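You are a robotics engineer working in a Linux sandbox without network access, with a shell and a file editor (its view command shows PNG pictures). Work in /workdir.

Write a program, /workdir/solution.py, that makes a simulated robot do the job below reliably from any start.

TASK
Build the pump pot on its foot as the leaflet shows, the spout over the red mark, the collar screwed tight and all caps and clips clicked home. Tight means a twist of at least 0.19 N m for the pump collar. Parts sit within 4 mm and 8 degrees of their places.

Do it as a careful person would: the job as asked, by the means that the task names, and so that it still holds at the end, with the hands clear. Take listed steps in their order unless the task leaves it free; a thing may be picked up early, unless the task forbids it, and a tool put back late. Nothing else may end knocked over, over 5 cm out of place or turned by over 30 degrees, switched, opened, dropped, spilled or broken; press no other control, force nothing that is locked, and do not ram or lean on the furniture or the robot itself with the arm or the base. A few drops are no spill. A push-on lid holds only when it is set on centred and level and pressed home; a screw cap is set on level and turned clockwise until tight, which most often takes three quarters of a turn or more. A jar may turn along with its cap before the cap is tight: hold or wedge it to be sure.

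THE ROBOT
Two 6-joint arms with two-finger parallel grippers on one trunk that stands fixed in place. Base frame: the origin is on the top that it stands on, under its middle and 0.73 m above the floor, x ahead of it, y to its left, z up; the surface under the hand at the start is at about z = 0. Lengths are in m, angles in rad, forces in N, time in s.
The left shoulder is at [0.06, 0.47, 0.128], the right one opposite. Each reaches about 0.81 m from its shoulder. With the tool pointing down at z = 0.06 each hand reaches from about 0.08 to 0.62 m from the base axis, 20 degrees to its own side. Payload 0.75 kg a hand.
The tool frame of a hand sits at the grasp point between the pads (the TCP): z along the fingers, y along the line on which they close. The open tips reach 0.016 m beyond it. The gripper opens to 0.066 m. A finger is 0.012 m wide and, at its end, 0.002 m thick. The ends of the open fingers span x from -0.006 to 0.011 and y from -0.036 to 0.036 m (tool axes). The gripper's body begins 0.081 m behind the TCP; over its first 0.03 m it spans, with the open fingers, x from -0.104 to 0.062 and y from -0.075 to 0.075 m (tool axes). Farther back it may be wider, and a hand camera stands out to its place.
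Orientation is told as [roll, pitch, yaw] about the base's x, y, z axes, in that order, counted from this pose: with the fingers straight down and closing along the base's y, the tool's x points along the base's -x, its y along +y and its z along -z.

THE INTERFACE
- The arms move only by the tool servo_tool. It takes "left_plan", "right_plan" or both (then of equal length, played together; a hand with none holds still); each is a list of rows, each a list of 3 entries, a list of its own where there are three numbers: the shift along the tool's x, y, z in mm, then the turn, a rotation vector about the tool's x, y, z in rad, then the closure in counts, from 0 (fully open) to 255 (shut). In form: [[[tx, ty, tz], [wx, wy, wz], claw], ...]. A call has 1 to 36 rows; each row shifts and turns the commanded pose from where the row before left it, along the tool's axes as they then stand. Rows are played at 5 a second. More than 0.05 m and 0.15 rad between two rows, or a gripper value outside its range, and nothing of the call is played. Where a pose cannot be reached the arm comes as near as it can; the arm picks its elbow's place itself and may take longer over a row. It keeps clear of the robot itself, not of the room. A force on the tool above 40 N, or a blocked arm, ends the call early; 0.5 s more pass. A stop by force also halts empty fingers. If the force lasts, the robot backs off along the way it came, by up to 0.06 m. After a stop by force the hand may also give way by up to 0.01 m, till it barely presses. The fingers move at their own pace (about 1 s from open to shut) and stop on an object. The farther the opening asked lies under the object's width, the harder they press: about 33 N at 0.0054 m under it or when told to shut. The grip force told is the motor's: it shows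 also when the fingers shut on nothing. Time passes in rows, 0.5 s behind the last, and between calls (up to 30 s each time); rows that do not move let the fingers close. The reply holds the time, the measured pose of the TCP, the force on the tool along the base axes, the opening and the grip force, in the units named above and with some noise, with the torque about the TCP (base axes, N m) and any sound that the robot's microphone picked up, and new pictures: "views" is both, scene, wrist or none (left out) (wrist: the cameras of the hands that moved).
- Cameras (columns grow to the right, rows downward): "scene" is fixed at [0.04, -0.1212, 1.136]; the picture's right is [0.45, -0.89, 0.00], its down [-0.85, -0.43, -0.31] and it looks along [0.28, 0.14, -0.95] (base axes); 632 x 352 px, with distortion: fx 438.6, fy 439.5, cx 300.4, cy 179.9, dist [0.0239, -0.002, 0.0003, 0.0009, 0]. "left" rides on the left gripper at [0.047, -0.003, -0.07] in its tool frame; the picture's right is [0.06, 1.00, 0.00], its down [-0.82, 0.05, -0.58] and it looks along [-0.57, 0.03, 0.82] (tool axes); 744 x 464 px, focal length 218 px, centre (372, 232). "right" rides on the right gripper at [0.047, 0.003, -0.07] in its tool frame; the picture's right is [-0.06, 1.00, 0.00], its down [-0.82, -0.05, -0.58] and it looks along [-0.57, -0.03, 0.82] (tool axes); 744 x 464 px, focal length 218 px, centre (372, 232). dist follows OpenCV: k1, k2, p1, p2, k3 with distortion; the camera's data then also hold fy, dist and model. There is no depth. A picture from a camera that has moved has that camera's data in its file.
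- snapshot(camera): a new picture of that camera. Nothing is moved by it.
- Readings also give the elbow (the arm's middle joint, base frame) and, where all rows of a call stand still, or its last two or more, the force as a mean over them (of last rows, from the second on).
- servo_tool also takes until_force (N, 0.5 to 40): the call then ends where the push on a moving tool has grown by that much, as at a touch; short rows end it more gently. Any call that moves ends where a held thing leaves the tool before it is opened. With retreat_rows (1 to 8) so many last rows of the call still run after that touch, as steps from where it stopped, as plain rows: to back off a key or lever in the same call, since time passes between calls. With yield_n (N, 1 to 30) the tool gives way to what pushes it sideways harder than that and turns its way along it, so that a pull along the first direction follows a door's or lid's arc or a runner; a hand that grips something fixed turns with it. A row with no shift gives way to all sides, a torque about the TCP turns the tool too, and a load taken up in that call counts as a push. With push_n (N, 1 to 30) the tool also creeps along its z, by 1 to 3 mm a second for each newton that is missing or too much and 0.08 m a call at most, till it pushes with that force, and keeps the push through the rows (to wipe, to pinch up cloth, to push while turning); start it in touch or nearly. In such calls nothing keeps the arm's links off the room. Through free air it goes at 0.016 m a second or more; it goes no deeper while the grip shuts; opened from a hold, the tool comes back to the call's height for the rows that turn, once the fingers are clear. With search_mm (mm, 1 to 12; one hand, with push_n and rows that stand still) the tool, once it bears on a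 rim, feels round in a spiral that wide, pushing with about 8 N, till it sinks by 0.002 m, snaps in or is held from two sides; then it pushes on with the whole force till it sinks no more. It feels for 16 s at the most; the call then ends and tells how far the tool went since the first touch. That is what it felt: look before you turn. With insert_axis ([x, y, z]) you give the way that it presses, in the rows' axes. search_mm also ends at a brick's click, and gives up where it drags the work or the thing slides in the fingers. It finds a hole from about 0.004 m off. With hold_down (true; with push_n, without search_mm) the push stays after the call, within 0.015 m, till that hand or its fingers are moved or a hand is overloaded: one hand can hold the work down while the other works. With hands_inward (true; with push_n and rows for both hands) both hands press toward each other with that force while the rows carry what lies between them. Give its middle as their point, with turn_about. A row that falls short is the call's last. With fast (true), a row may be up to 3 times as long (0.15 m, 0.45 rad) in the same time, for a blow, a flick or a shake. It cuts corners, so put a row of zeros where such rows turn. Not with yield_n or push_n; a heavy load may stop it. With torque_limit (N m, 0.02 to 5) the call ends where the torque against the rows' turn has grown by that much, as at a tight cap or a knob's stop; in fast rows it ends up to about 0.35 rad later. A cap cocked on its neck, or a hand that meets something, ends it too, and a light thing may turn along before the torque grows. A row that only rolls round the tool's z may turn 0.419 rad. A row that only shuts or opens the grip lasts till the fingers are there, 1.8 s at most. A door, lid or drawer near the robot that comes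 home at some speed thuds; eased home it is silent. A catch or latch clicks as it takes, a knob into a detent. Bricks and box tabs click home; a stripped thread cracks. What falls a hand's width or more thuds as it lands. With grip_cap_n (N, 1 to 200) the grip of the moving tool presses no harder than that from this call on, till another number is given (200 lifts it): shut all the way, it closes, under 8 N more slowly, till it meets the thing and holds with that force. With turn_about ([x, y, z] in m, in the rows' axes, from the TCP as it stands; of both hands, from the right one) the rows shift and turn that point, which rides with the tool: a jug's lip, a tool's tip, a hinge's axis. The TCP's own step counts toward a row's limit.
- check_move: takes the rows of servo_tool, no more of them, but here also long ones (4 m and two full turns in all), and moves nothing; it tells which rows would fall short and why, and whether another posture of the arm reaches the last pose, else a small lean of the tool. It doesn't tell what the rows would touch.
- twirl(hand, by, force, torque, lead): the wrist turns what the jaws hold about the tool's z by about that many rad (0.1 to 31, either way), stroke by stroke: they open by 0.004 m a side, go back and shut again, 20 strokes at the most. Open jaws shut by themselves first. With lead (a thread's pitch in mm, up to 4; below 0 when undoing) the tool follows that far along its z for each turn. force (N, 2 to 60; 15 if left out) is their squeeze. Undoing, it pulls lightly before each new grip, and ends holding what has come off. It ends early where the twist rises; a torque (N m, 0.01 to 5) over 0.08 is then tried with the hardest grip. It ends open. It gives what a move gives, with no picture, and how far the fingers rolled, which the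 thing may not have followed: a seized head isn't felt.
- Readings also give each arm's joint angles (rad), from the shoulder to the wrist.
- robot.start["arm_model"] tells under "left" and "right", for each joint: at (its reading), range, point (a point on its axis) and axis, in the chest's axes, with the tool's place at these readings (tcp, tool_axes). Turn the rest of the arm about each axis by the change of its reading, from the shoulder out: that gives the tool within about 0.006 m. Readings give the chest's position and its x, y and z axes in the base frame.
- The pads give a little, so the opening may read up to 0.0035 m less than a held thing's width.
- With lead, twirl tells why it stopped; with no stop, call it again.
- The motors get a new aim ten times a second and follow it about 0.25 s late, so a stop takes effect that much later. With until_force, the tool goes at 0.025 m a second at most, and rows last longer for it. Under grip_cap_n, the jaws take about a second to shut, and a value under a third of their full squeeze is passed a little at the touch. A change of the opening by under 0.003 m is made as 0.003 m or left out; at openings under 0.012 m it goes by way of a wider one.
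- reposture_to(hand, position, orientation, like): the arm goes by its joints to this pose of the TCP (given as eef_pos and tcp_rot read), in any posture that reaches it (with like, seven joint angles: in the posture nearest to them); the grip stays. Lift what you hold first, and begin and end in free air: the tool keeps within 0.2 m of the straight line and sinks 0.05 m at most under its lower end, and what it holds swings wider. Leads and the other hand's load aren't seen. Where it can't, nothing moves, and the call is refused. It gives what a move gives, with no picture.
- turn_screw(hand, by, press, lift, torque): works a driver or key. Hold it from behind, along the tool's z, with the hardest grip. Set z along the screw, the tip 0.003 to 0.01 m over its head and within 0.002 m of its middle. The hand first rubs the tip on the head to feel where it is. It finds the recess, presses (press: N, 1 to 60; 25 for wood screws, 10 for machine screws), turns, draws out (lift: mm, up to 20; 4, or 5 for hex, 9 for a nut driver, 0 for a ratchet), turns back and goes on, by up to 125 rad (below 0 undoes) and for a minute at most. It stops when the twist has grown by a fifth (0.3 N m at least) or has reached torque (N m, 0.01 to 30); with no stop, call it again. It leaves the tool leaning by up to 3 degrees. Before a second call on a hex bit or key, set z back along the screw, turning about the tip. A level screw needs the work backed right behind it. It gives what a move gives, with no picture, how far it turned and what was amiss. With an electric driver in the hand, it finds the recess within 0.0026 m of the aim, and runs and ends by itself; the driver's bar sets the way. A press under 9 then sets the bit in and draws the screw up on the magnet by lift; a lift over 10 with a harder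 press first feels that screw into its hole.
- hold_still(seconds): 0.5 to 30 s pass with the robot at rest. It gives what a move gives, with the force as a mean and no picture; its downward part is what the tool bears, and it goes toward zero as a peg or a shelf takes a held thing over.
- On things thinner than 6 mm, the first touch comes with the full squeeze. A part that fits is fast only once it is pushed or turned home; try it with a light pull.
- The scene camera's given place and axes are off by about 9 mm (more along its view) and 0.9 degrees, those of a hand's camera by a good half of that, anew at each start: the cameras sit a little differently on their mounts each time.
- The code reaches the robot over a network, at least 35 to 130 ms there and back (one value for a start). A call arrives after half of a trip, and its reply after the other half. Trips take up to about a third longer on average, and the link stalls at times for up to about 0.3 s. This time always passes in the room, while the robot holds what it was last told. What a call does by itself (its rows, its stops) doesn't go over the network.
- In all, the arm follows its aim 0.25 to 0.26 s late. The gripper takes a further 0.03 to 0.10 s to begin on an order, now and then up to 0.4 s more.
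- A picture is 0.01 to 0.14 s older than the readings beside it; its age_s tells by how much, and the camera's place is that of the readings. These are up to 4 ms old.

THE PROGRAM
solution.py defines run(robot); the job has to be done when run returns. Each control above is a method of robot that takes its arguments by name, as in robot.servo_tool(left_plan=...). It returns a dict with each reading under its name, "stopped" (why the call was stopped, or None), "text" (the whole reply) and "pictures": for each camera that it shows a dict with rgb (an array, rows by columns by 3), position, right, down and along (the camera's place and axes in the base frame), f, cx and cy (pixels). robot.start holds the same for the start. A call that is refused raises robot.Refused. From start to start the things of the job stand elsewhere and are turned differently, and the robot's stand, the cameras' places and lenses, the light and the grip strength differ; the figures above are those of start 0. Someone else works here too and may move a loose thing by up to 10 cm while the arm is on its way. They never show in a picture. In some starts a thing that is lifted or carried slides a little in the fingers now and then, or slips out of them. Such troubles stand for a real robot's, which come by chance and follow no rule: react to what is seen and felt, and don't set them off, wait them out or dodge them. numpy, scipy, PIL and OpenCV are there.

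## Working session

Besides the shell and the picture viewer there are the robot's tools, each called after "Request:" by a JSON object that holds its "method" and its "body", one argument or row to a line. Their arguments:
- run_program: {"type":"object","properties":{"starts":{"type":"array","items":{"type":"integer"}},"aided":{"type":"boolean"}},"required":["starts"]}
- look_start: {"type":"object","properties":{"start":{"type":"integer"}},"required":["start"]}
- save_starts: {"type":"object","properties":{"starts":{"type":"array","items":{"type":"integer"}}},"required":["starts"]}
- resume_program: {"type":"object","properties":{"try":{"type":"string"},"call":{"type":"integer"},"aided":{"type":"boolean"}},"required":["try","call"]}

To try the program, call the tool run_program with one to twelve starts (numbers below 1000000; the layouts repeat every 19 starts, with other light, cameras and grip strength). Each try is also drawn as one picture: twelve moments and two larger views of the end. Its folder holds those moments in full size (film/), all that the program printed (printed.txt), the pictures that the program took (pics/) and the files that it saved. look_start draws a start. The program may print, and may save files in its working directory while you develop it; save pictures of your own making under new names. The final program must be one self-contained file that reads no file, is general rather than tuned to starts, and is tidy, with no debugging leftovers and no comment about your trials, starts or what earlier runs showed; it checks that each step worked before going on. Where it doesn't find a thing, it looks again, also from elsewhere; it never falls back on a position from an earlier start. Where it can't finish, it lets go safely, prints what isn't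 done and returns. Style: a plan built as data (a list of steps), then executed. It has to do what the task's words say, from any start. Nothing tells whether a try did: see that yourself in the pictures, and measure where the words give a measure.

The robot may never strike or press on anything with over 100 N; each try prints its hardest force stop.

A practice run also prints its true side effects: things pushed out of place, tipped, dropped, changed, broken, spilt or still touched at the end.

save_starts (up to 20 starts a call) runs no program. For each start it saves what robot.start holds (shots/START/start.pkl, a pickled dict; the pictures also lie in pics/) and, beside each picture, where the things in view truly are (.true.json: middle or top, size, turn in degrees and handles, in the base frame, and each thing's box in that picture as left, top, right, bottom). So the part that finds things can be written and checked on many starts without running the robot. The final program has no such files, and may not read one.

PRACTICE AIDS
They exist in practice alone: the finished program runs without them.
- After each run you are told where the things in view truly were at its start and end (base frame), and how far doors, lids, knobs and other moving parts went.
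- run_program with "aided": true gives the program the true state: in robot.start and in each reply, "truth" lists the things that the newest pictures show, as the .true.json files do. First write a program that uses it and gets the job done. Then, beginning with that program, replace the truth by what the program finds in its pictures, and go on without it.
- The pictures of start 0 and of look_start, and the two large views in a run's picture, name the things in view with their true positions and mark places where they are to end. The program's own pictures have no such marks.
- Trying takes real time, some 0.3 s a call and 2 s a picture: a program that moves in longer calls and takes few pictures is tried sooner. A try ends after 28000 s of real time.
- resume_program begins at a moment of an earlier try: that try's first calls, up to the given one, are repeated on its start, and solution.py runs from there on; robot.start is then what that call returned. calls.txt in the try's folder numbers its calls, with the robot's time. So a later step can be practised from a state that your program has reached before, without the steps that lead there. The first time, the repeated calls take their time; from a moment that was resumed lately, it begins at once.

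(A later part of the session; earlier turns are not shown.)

```bash
cd /workdir; wc -l src/*.py; cat src/s7_job.py
```

```text
   114 src/dbg.py
   215 src/s1_geom.py
   137 src/s2_parts.py
   196 src/s3_see.py
   224 src/s4_arm.py
   300 src/s5_plan.py
   508 src/s6_survey.py
   546 src/s7_job.py
  2240 total


# ---------------------------------------------------------------- the job

@dataclass
class Step:
    action: str
    part: str = ""
    on: str = ""            # the part of the pot that it is centred by
    height: float = 0.0     # of its underside in the finished pot
    entry: float = 0.0      # how far above that it first meets the pot
    lift: float = 0.0       # how far above that it has to be carried, if farther
    let_go: float = 0.0     # how far above that the fingers have to let it go
    rim: float = 0.0        # the height of a rim that the fingertips would wedge in
    press: float = 0.0      # the most force that it is pressed with to click home
    offset: float = 0.0     # of its place, from the axis toward the red mark
    aside: float = 0.0      # how far from the side it is brought in
    play: tuple = (0.001, 0.001)        # how far it may be off along its x and y and still go in


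PLAN = [
    Step("survey"),
    Step("fit", "ball ring", "foot", 0.008, entry=0.008),
    Step("fit", "bottom pan", "foot", 0.016, entry=0.016),
    Step("fit", "pivot cap", "bottom pan", 0.020, entry=0.012, press=25),
    Step("fit", "liner seat", "bottom pan", 0.020, entry=0.016),
    Step("fit", "glass liner", "bottom pan", 0.038, entry=0.008),
    Step("fit", "steel jacket", "bottom pan", 0.020, entry=0.024, lift=0.152),
    Step("press", "steel jacket", "bottom pan", 0.020, press=18),
    Step("fit", "trim band", "steel jacket", 0.044, entry=0.107, let_go=0.102, rim=0.151),
    Step("fit", "neck seal", "glass liner", 0.151, entry=0.0225, let_go=0.0195, rim=0.172),
    Step("fit", "shoulder", "steel jacket", 0.141, entry=0.0125, lift=0.036, press=32),
    Step("fit", "riser tube", "shoulder", 0.052, entry=0.119, lift=0.171, let_go=0.054, rim=0.2235),
    Step("fit", "spout", "shoulder", 0.1635, entry=0.0095, press=25, offset=0.0563, play=(0.001, 0.003)),
    Step("fit", "bellows", "shoulder", 0.186, entry=0.0375, let_go=0.0205, rim=0.2235),
    Step("fit", "spring", "shoulder", 0.1895, entry=0.025, lift=0.034, let_go=0.012),
    Step("fit", "push plate", "shoulder", 0.216, entry=0.007),
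    Step("fit", "collar", "shoulder", 0.218, entry=0.006, lift=0.027),
    Step("screw", "collar", "shoulder", 0.212),
    Step("fit", "press cap", "collar", 0.236, entry=0.008, press=27),
    Step("fit", "handle", "shoulder", 0.1635, entry=0.0135, press=30, aside=0.05, play=(0.0006, 0.0016)),
    Step("align", "handle"),
]

ATTEMPTS = 6
PECKS = 16              # how often a part feels for its place in one attempt
HOVER = 0.015           # how far over the pot a part is held for a look
THREAD = 0.003 / (2 * np.pi)
DRAG = 2.5              # the force that a hand reads as it goes down through free air
MARK = Shape(blocks=[FOOT.blocks[0] * 1000])


class Guesses:
    """Where a place that is felt for may lie, as offsets from where it is seen, and how likely each is."""

    def __init__(self, play):
        self.offsets, self.play = (np.array(list(np.ndindex(21, 21))) - 10) * 0.0004, np.array(play)
        self.odds = (1 + (norm(self.offsets) / 0.0015) ** 2) ** -3

    def chances(self, offsets):
        return np.exp(-0.5 * norm((offsets[..., None, :] - self.offsets) / self.play) ** 2)

    def best(self):
        return self.offsets[(self.chances(self.offsets) @ self.odds).argmax()]

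    def missed(self, offset):
        self.odds *= 1 - 0.7 * self.chances(offset)


class Job:
    def __init__(self, robot):
        self.scene = Scene([Arm(robot, side) for side in ("left", "right")])
        self.eyes = Eyes(self.scene)
        self.failures = 0       # in the step at hand

    def clicks_owed(self, step):
        """How many clicks are still to be heard for the steps up to this one."""
        return sum(one.press > 0 for one in PLAN[:PLAN.index(step) + 1]) - sum(arm.clicks for arm in self.scene.arms)

    # ---- taking and letting go

    def confirm(self, name, hold, spread, least):
        """Measures a part from the hand that is coming for it; gives the tool's pose at the grasp, and the view."""
        scene, before, view = self.scene, self.scene.at[name], self.eyes.look(hold.arm)
        found = self.eyes.locate(name, [view], spread)
        if found.quality < least / (1 + self.failures) or norm((found.T - before)[:3, 3]) > 0.008:
            scene.doubts.add(name)
            raise Trouble(f"the {name} is not where it was")
        round_part = PARTS[name].spins > 2 and not PARTS[name].keyed
        scene.at[name] = found.T @ turn(Z, -yaw_of(inv(before) @ found.T) * round_part)
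        return scene.at[name] @ hold.alike @ hold.grasp, view

    def approach(self, name, hold, spread):
        """Brings the open fingers round a part, by two close looks at it; gives the tool's pose there."""
        arm, scene = hold.arm, self.scene
        arm.jaws(opening_for(hold.width, hold.room))
        scene.go(arm, arm.reach(scene.at[name] @ hold.alike @ hold.grasp @ shift(z=-BACK_OFF)))
        T, view = self.confirm(name, hold, spread, SURE)
        self.eyes.review(view, name)
        if any(norm((scene.at[other] - T)[:2, 3]) < 0.25 for other in scene.doubts) and not self.failures:
            raise Trouble(f"something near the {name} has been moved")
        arm.glide(T @ shift(z=-0.022))
        arm.settle(T @ shift(z=-0.022), within=0.0015)
        T, _ = self.confirm(name, hold, spread / 2, 0.7 * SURE)
        arm.glide(T @ shift(z=-0.004), 0.25)
        arm.nudge(T @ shift(z=-0.002))
        arm.settle(T, within=0.0008, upright=0.7)
        if norm((arm.tool() - T)[:3, 3]) > 0.005:
            scene.doubts.add(name)
            arm.barred.append(arm.q)
            raise Trouble(f"the fingers do not get round the {name}")
        return T

    def holds_well(self, view):
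        """Measures the held part; tells whether it shows in the hand and has not slid far in the fingers."""
        pinch = apply(self.scene.held[view.arm][1], PAD)
        seen = self.eyes.measure_hold(view) > 0.38 - 0.06 * self.failures
        return seen and norm(apply(self.scene.held[view.arm][1], PAD) - pinch) < 0.009 + 0.002 * self.failures

    def take(self, name, hold):
        arm, scene = hold.arm, self.scene
        scene.park(scene.other(arm))
        T = self.approach(name, hold, ON_TABLE)
        scene.held[arm] = name, inv(scene.at.pop(name) @ hold.alike) @ arm.tool()
        arm.jaws(0, PARTS[name].squeeze)
        if abs(arm.width - hold.width) > 0.0045:
            self.let_go(arm)
            scene.doubts.add(name)
            raise Trouble(f"the fingers do not close on the {name} as they should")
        arm.glide(shift(z=PARTS[name].rise) @ T, 0.2)
        arm.glide(scene.way_out(arm), 0.25)
        if not self.holds_well(self.eyes.look(arm)):
            arm.glide(shift(z=max(PARTS[name].rise, 0.024)) @ T, 0.25)
            self.lower(arm, T, PAD, 4, 0.0, 0.004)
            self.let_go(arm)
            scene.doubts.add(name)
            raise Trouble(f"the {name} does not sit right in the hand")

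    def let_go(self, arm):
        """Eases off, opens the fingers and draws them back as far as the arm reaches."""
        arm.relax()
        gripped, opening = arm.width, opening_for(arm.width, 0.008)
        arm.jaws(opening)
        for _ in range(3):
            if arm.width < opening - 0.003 and arm in self.scene.held:      # the fingers are hemmed in: out with them
                arm.jaws(gripped - 0.003)
                arm.glide(shift(z=0.004) @ arm.tool(), 0.2)
                arm.jaws(opening)
        if arm.width < opening - 0.003:
            arm.jaws((gripped + arm.width) / 2)
        if arm in self.scene.held:
            name, grasp = self.scene.held.pop(arm)
            self.scene.at[name] = arm.tool() @ inv(grasp)
        for back in (BACK_OFF, 0.04, 0.025, 0.012):
            with suppress(NoWay):
                return arm.glide(arm.tool() @ shift(z=-back), 0.3)

    def lower(self, arm, T, point, force, until=-0.01, free=1.0):
        """Brings the tool straight down toward T, till a click, a push of that force, or the height until.

        Heights are those of a point in the tool's frame, over where it lies at T; above the height free it is in
        free air. It gives the height that is left.
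        """
        def height():
            return (apply(arm.tool(), point) - apply(T, point))[2]

        push, clicks, wanted = 0.0, arm.clicks, height()
        for _ in range(100):
            before = height()
            if before < until + 0.0007 or push > force + 12 or arm.clicks != clicks:
                break
            stride = 0.0015 if abs(before - free) < 0.004 else 0.003
            wanted = max(min(wanted, before) - stride, before - 0.003, until)
            arm.nudge(shift(z=wanted) @ T, 0.35 * (wanted > free),
                      arm.give(apply(arm.tool(), point), [0, 0, 0, 0, 0, -push]))
            felt = arm.force[2] - DRAG
            if felt > force + (0 if before - height() < 0.0008 else 4):
                break
            push += (height() - wanted) * (1000 if min(felt, force - 7) > 3 else 400 * (wanted <= free))
        return height()

    def lower_part(self, arm, goal, *limits):
        grasp = self.scene.held[arm][1]
        return self.lower(arm, goal @ grasp, inv(grasp)[:3, 3], *limits)

    def put_down(self, arm, spots=()):
        """Sets the held part on the table: at one of the given spots if it can, else at a free one."""
        scene = self.scene
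        name, grasp = scene.held[arm]
        hanging = turn(Y, np.pi) @ inv(grasp)       # the last resort: as it hangs under the hand
        hanging[2, 3] += max(-apply(hanging, PARTS[name].shape.points)[:, 2].min(), 0.02)
        for spot in [*spots, *(spot for rest in (*PARTS[name].rests, hanging) for spot in scene.free_spots(name, rest, 25))]:
            with suppress(NoWay):
                spot = scene.turned_to_suit(arm, spot, UP * RISE)
                scene.go(arm, arm.reach(shift(z=RISE) @ spot @ grasp))
                break
        else:
            raise Trouble(f"there is no place to put the {name} down")
        self.eyes.measure_hold(self.eyes.look(arm))
        arm.glide(shift(z=0.008) @ spot @ scene.held[arm][1], 0.25)
        self.lower_part(arm, spot, 3, -0.006, 0.004)
        self.let_go(arm)
        scene.at[name] = shift(*(scene.at[name] - spot)[:2, 3]) @ spot
        found = self.eyes.locate(name, [self.eyes.look(arm)], ON_TABLE)
        if found.quality > SURE:
            scene.at[name] = found.T
        else:
            scene.doubts.add(name)

    # ---- building

    def place_of(self, step):
        at = self.scene.at
        yaw = yaw_of(at["shoulder" if step.on == "shoulder" else "foot"])
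        return shift(*at[step.on][:2, 3], step.height) @ turn(Z, yaw) @ shift(y=-step.offset)

    def sight(self, arm, step, goal):
        """Measures the held part and the pot in one picture; gives the goal as it lies in that picture."""
        view, scene = self.eyes.look(arm), self.scene
        if not self.holds_well(view):
            self.put_down(arm)
            raise Trouble(f"the {step.part} has shifted in the hand")
        before, found = self.place_of(step), self.eyes.locate(step.on, [view], ON_POT)
        if found.quality > 0.5 * SURE and found.count > 30:
            scene.move_pot(shift(*(found.T - scene.at[step.on])[:2, 3]))
            scene.at[step.on] = scene.at[step.on] @ turn(Z, yaw_of(inv(scene.at[step.on]) @ found.T) * PARTS[step.on].keyed)
        elif found.count > 100 * (1 + self.failures):
            scene.doubts.add("foot")
            raise Trouble("the pot is not where it was")
        return self.place_of(step) @ inv(before) @ goal

    def peck(self, arm, step, goal):
        """Feels for the held part's place at the goal, and presses it home there; tells whether it is in."""
        held, entry, owed = self.scene.held, step.entry - step.let_go, self.clicks_owed(step)
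        arm.glide(shift(z=entry + 0.008) @ goal @ held[arm][1], 0.25)
        if step.aside:
            with suppress(NoWay):
                self.eyes.measure_swing(arm, step.on)
        arm.settle(shift(z=entry + 0.005) @ goal @ held[arm][1], inv(held[arm][1])[:3, 3], 0.6 * min(step.play), 4)
        lowest = 0.0 if step.let_go else -0.01
        if step.rim:
            lowest = step.rim + 0.003 - apply(goal @ held[arm][1], FINGER_ENDS)[:, 2].min()
        left = self.lower_part(arm, goal, 4, lowest, entry)
        if left > (0.55 * entry if step.press else max(entry - 0.004, lowest + 0.001)):
            return False
        if step.rim and left < lowest - 0.001:
            arm.nudge(shift(z=lowest + 0.001) @ goal @ held[arm][1], 0)
        if step.press:
            for _ in range(3):      # a press on the pot's axis also brings home what lies under the part
                if self.clicks_owed(step) >= (owed if step.offset else min(owed, 1)):
                    self.lower_part(arm, goal, step.press)
            return self.clicks_owed(step) < owed
        if left > 0.004 and not step.let_go:
            self.lower_part(arm, goal, 11, 0.001)
        return True

    def insert(self, arm, step, goal, way):
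        """Carries the held part over the pot, feels it into its place, and lets it go."""
        scene, entry, top = self.scene, step.entry - step.let_go, way[2]

        def tool(height, x=0.0, y=0.0):
            return shift(x, y, height) @ goal @ scene.held[arm][1]

        if norm((arm.tool() - tool(0))[:2, 3]) > 0.02:
            scene.go(arm, arm.reach(tool(top, *way[:2])))
            goal = self.sight(arm, step, goal)
            for height in [top] * (step.aside > 0 or step.lift > step.entry):
                arm.glide(tool(height), 0.3)
                arm.settle(tool(height), inv(scene.held[arm][1])[:3, 3], 0.001, 3)
        guesses, doubtful = Guesses(step.play), step.aside or step.lift or self.failures
        for count in range(PECKS):
            if doubtful:
                arm.glide(tool(entry + HOVER), 0.3)
                goal = scene.turned_to_suit(arm, self.sight(arm, step, goal), way * UP)
            if self.peck(arm, step, goal @ shift(*guesses.best())):
                if step.press:
                    del scene.held[arm]
                    scene.add_to_pot(step.part, self.place_of(step))
                scene.park(scene.other(arm))
                return self.let_go(arm)
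            stop = (inv(goal) @ arm.tool() @ inv(scene.held[arm][1]))[:3, 3]
            guesses.missed(stop[:2])
            doubtful = count % 3 == 0 or abs(stop[2] - entry) > 0.004
        scene.park(scene.other(arm))
        arm.glide(tool(top), 0.3)
        scene.doubts.add("foot")
        raise Trouble(f"the {step.part} does not go into its place")

    def bring_fingers(self, arm, on, end, tip, over):
        """Brings the shut fingers to that far over a pose by the pot; gives the pose as the hand's camera finds it."""
        scene = self.scene
        arm.jaws(0.001)
        scene.go(arm, arm.reach(shift(z=over) @ end @ shift(z=-0.03)))
        found = self.eyes.locate(on, [self.eyes.look(arm)], ON_POT)
        if found.quality > SURE:
            end = shift(*(found.T - scene.at[on])[:2, 3]) @ end
        arm.glide(shift(z=over) @ end, 0.25)
        arm.settle(shift(z=over) @ end, tip)
        return end

    def withdraw_fingers(self, arm):
        arm.glide(shift(z=0.005) @ arm.tool() @ shift(z=-BACK_OFF), 0.3)
        arm.jaws(0.04)

    def ease_down(self, step):
        """Presses on the high side of a ring that has caught on its way down; gives the arm that did it."""
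        scene, profile = self.scene, PARTS[step.part].shape.profile
        T, choices = scene.at[step.part], []
        side, lean, heading, roll = RANDOM.uniform((-0.6, 0, -1, -np.pi), (0.6, 1.1, 1, np.pi), (500, 4)).T
        sides = turn(Z, np.arctan2(-T[1, 2], -T[0, 2]) + side)
        tools = sides @ turn(Z, heading) @ turn(Y, np.pi + lean) @ turn(Z, roll)
        inward = (tools[:, :3, 0] * sides[:, :3, 0]).sum(1) < 0
        corners = np.where(inward[:, None], (0.0083, 0, 0.016), (-0.0021, 0, 0.016))
        spots = scene.at[step.on][:3, 3] + sides[:, :3, 0] * (profile[:, 0].min() + 0.0012)
        spots[:, 2] = max(T[2, 3] - 0.012, step.height + 0.001) + profile[:, 1].max()
        tools[:, :3, 3] = spots - (tools[:, :3, :3] @ corners[..., None])[..., 0]
        start = T[2, 3] + profile[:, 0].max() * tilt_of(T) + profile[:, 1].max() + 0.01 - spots[0, 2]
        for arm in scene.arms:
            costs = scene.rate(arm, tools, 0.002, UP * start, scene.things([step.part]), 0.001) + 2 * side ** 2 + lean ** 2
            choices += [(costs[k], arm, tools[k], corners[k]) for k, in best_of(costs, 1)]
        if not choices:
            raise Trouble(f"no finger gets at the {step.part}")
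        _, arm, end, corner = min(choices, key=lambda choice: choice[0])
        scene.park(scene.other(arm))
        self.lower(arm, self.bring_fingers(arm, step.on, end, corner, start), corner, 7, 0.0, start - 0.008)
        self.withdraw_fingers(arm)
        return arm

    def check_home(self, step, arm):
        """Sees to it that a part sits in its place, with pictures from other sides where one leaves a doubt."""
        scene, name = self.scene, step.part
        views = [self.eyes.look(arm)]
        self.eyes.review(views[0], name)
        for count in range(18):
            goal = self.place_of(step)
            found = self.eyes.measure_seat(name, goal, step.entry, views)
            seen = found.quality > (SURE if len(views) == 1 else 0.7 * SURE) and len(views) > (found.match < 0.6)
            if seen and abs(found.T - goal)[:3, 3].max() < 0.0035 and tilt_of(found.T) < 0.12:
                return scene.add_to_pot(name, shift(*found.T[:2, 3], step.height) @ turn(Z, yaw_of(found.T)))
            high_side = found.T[2, 3] + PARTS[name].shape.high[0] * np.sin(tilt_of(found.T))
            if len(views) < 3:
                scene.at[name] = found.T if seen else goal
                views.append(self.eyes.look_at(PARTS[name].shape, scene.at[name], views, [name]))
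            elif seen and step.let_go and high_side < step.height + step.entry - 0.005:
                views = [self.eyes.look(self.ease_down(step))]
            elif not seen and count < 3:        # the pot may have been moved
                scene.doubts.add("foot")
                self.eyes.find_again("foot")
                views = [self.eyes.look_at(PARTS[name].shape, self.place_of(step), [], [name])]
            else:
                break
        if not seen:
            scene.doubts.add(name)
        raise Trouble(f"the {name} does not sit in its place")

    # ---- the steps

    def survey(self, _):
        self.eyes.survey(self.eyes.look_round(self.scene.arms))

    def fit(self, step):
        scene, name, stages = self.scene, step.part, []
        if PARTS[name].grooved and name in scene.at:
            self.eyes.tell_ends(name)
        for _ in range(7):
            if name in scene.pot:
                return
            goal, stop = shift(z=step.let_go) @ self.place_of(step), None
            ways = {arm: goal[:3, 1] * step.aside * np.sign(apply(inv(goal), arm.shoulder)[1])
                    + UP * (max(step.lift, step.entry) - step.let_go + HOVER) for arm in scene.arms}
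            if not scene.held:
                wanted = scene.lying_on(name) or name
                if PARTS[wanted].keyed and not PARTS[wanted].key:
                    self.eyes.tell_sides(wanted)
                if wanted == name:
                    hold, stop = scene.next_move(name, stages, goal, ways)
                else:
                    hold, stop = scene.next_move(wanted, [])
                self.take(wanted, hold)
            (arm, (wanted, _)), = scene.held.items()
            if wanted == name and stop is None:
                with suppress(NoRoom):
                    self.insert(arm, step, scene.turned_to_suit(arm, goal, ways[arm]), ways[arm])
                    return None if step.press else self.check_home(step, arm)
            self.put_down(arm, [] if stop is None else [stop])
        raise Trouble(f"no hand can bring the {name} to its place")

    def press(self, step):
        """Lays the shut fingers of both hands across the jacket's rim, on opposite sides, and presses till it clicks."""
        scene, tip, owed = self.scene, np.array([0.003, 0, 0.016]), self.clicks_owed(step)
        if owed < 1 or self.failures > 1:       # failing that, the shoulder presses it home
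            return
        lean, heading = RANDOM.uniform((0.95, -0.7), (1.2, 0.7), (30, 2)).T
        leaning = turn(Z, heading) @ turn(Y, np.pi + lean) @ turn(Z, np.arange(30) * np.pi) @ shift(*-tip)
        sides = scene.at[step.part] @ turn(Z, np.arange(24) * np.pi / 12)[:, None]
        tools = sides @ shift(0.043, 0, PARTS[step.part].shape.high[2] + 0.005) @ leaning
        costs = [scene.rate(arm, tools, 0.002, UP * 0.02, scene.things([step.part])) + heading ** 2 - 2 * lean
                 for arm in scene.arms]
        pairs = best_of(costs[0].min(1) + np.roll(costs[1].min(1), 12), 1)
        if not pairs:
            raise Trouble(f"the hands have no room to press the {step.part} home")
        for arm in scene.arms:
            scene.park(arm)
        ends = {arm: self.bring_fingers(arm, step.part, tools[side, cost[side].argmin()], tip, 0.012)
                for arm, cost, side in zip(scene.arms, costs, (pairs[0][0], pairs[0][0] - 12))}
        for force, arm in zip(step.press * np.array([0.25, 0.5, 0.75, 0.9, 1, 1]), scene.arms * 3):
            if self.clicks_owed(step) == owed:
                self.lower(arm, ends[arm], tip, force, -0.008, 0.004)
        for arm in scene.arms:
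            arm.relax()
        for arm in scene.arms:
            self.withdraw_fingers(arm)
        if self.clicks_owed(step) >= owed:
            raise Trouble(f"the {step.part} does not click home")

    def screw(self, step):
        """One hand holds the tower of the pot; the other turns the collar stroke by stroke till it is tight."""
        scene = self.scene
        holding, turning = scene.screwing_holds()
        helper, arm = holding.arm, turning.arm
        scene.park(arm)
        self.approach("shoulder", holding, ON_POT)
        helper.jaws(0)
        self.approach("collar", turning, ON_POT)
        collar, turned, twists, tight = scene.at["collar"], 0.0, [], False

        def tool_at(angle):
            sunk = np.clip(THREAD * turned, 0, max(collar[2, 3] - step.height, 0))
            return shift(z=-sunk) @ collar @ turn(Z, -angle) @ turning.grasp

        while not tight and turned < 10 * np.pi:
            arm.jaws(0)
            angle, rise = 0.0, np.zeros(1)
            while angle < STROKE * np.pi / 12 and not tight:
                stride = 0.14 if rise[-1] < 0.14 else 0.035
                angle, turned = angle + stride, turned + stride
                arm.nudge(tool_at(angle), 0, arm.give(collar[:3, 3], [0, 0, 0, 0, 0, -3 - 2 * self.failures]))
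                twists.append(-arm.torque @ arm.tool()[:3, 2])
                rise = np.array(twists) - min(np.percentile(twists, 30), 0.15)
                tight = len(rise) > 1 and rise[-2:].min() > 0.42 or len(rise) > 16 and rise[-16:].min() > 0.24
            arm.relax()
            arm.jaws(FULL_OPEN)
            if not tight:
                arm.travel([arm.reach(tool_at(back)) for back in np.linspace(angle, 0, 7)[1:]])
                arm.settle(tool_at(0), within=0.0012, tries=3)
        log('screwed', turned, np.round(twists, 2).tolist())  # DEV
        self.let_go(arm)
        self.let_go(helper)
        if not tight:
            raise Trouble("the collar does not get tight")
        self.check_home(step, arm)

    def align(self, step):
        """Turns the pot on its foot, by the handle, till the spout is over the red mark."""
        scene, eyes = self.scene, self.eyes
        for _ in range(4):
            views = []
            for shape, name in ((MARK, "foot"), (SHOULDER, "shoulder"), (MARK, "foot")):
                views.append(eyes.look_at(shape, scene.at[name], views, [name]))
            for name in ("foot", "shoulder", step.part):
                found = eyes.locate(name, views, ON_POT * [1, 1, 3, 1, 1, 1])
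                if found.quality < 0.5 * SURE:
                    scene.doubts.add("foot")
                    raise Trouble(f"the {name} is not to be seen")
                scene.at[name] = found.T
            error = yaw_of(inv(scene.at["shoulder"]) @ scene.at["foot"])
            log('align error', np.degrees(error))  # DEV
            if abs(error) < 0.03:
                return
            scene.at[step.part] = scene.at["shoulder"] @ shift(z=(scene.at[step.part] - scene.at["shoulder"])[2, 3])
            hold = min((scene.best_hold(step.part, arm, scene.rate_grasps(arm, step.part, scene.at[step.part], UP * 0, ROOMY))
                        for arm in scene.arms), key=lambda hold: hold.cost)
            scene.park(scene.other(hold.arm))
            self.approach(step.part, hold, ON_POT)
            hold.arm.jaws(0)
            axis = shift(*scene.at["shoulder"][:2, 3])
            swing = axis @ turn(Z, np.clip(error, -0.5, 0.5)) @ inv(axis)
            T = swing @ hold.arm.tool()
            hold.arm.glide(T, 0.2)
            hold.arm.settle(T, tries=3)
            self.let_go(hold.arm)
            for name in ("shoulder", "spout", step.part):
                scene.at[name] = swing @ scene.at[name]
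        raise Trouble("the spout does not stay over the red mark")

    # ---- when something goes wrong

    def recover(self):
        """Takes the hands out of whatever they were in the midst of, and the empty ones out of the way."""
        scene = self.scene
        for arm in scene.arms:
            if arm in scene.held and arm.width < EMPTY:
                name, grasp = scene.held.pop(arm)
                scene.at[name] = shift(*(arm.tool() @ inv(grasp))[:2, 3])
                scene.doubts.add(name)
            with suppress(Trouble):
                if scene.clearance(arm, arm.q[None], scene.load(arm)) > 0.01:
                    continue
                if arm in scene.held:
                    arm.glide(shift(z=0.03) @ arm.tool(), 0.25)
                else:
                    self.let_go(arm)
        for arm in scene.arms:
            with suppress(Trouble):
                if arm not in scene.held:
                    scene.park(arm)

    def carry_out(self, step):
        """Does a step, with new attempts after a trouble; tells whether it is done."""
        self.scene.slack = 0.0
        for arm in self.scene.arms:
            arm.barred.clear()
        for self.failures in range(ATTEMPTS):
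            try:
                for name in sorted(self.scene.doubts, key=lambda name: (name != "foot", name)):
                    if not self.eyes.find_again(name) and name in self.scene.pot + [step.part]:
                        raise Trouble(f"the {name} is nowhere to be seen")
                    self.scene.doubts.discard(name)
                getattr(self, step.action)(step)
                return True
            except Trouble as trouble:
                print(f"{step.action} {step.part}: {trouble}")
                self.recover()
        return False

    def finish(self):
        """Puts down what a hand still holds, and takes the hands away."""
        for arm in self.scene.arms:
            with suppress(Trouble):
                if arm in self.scene.held:
                    self.put_down(arm)
                self.scene.park(arm)


def run(robot):
    job = Job(robot)
    left = list(PLAN)
    while left and job.carry_out(left[0]):
        left.pop(0)
    job.finish()
    if left:
        print("Not done: " + ", ".join(f"{step.action} {step.part}".strip() for step in left))
    elif job.clicks_owed(PLAN[-1]) > 0:
        print("Not done: the pot is put together, but one of its clips may not be home.")
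    else:
        print("The pump pot is built.")
```

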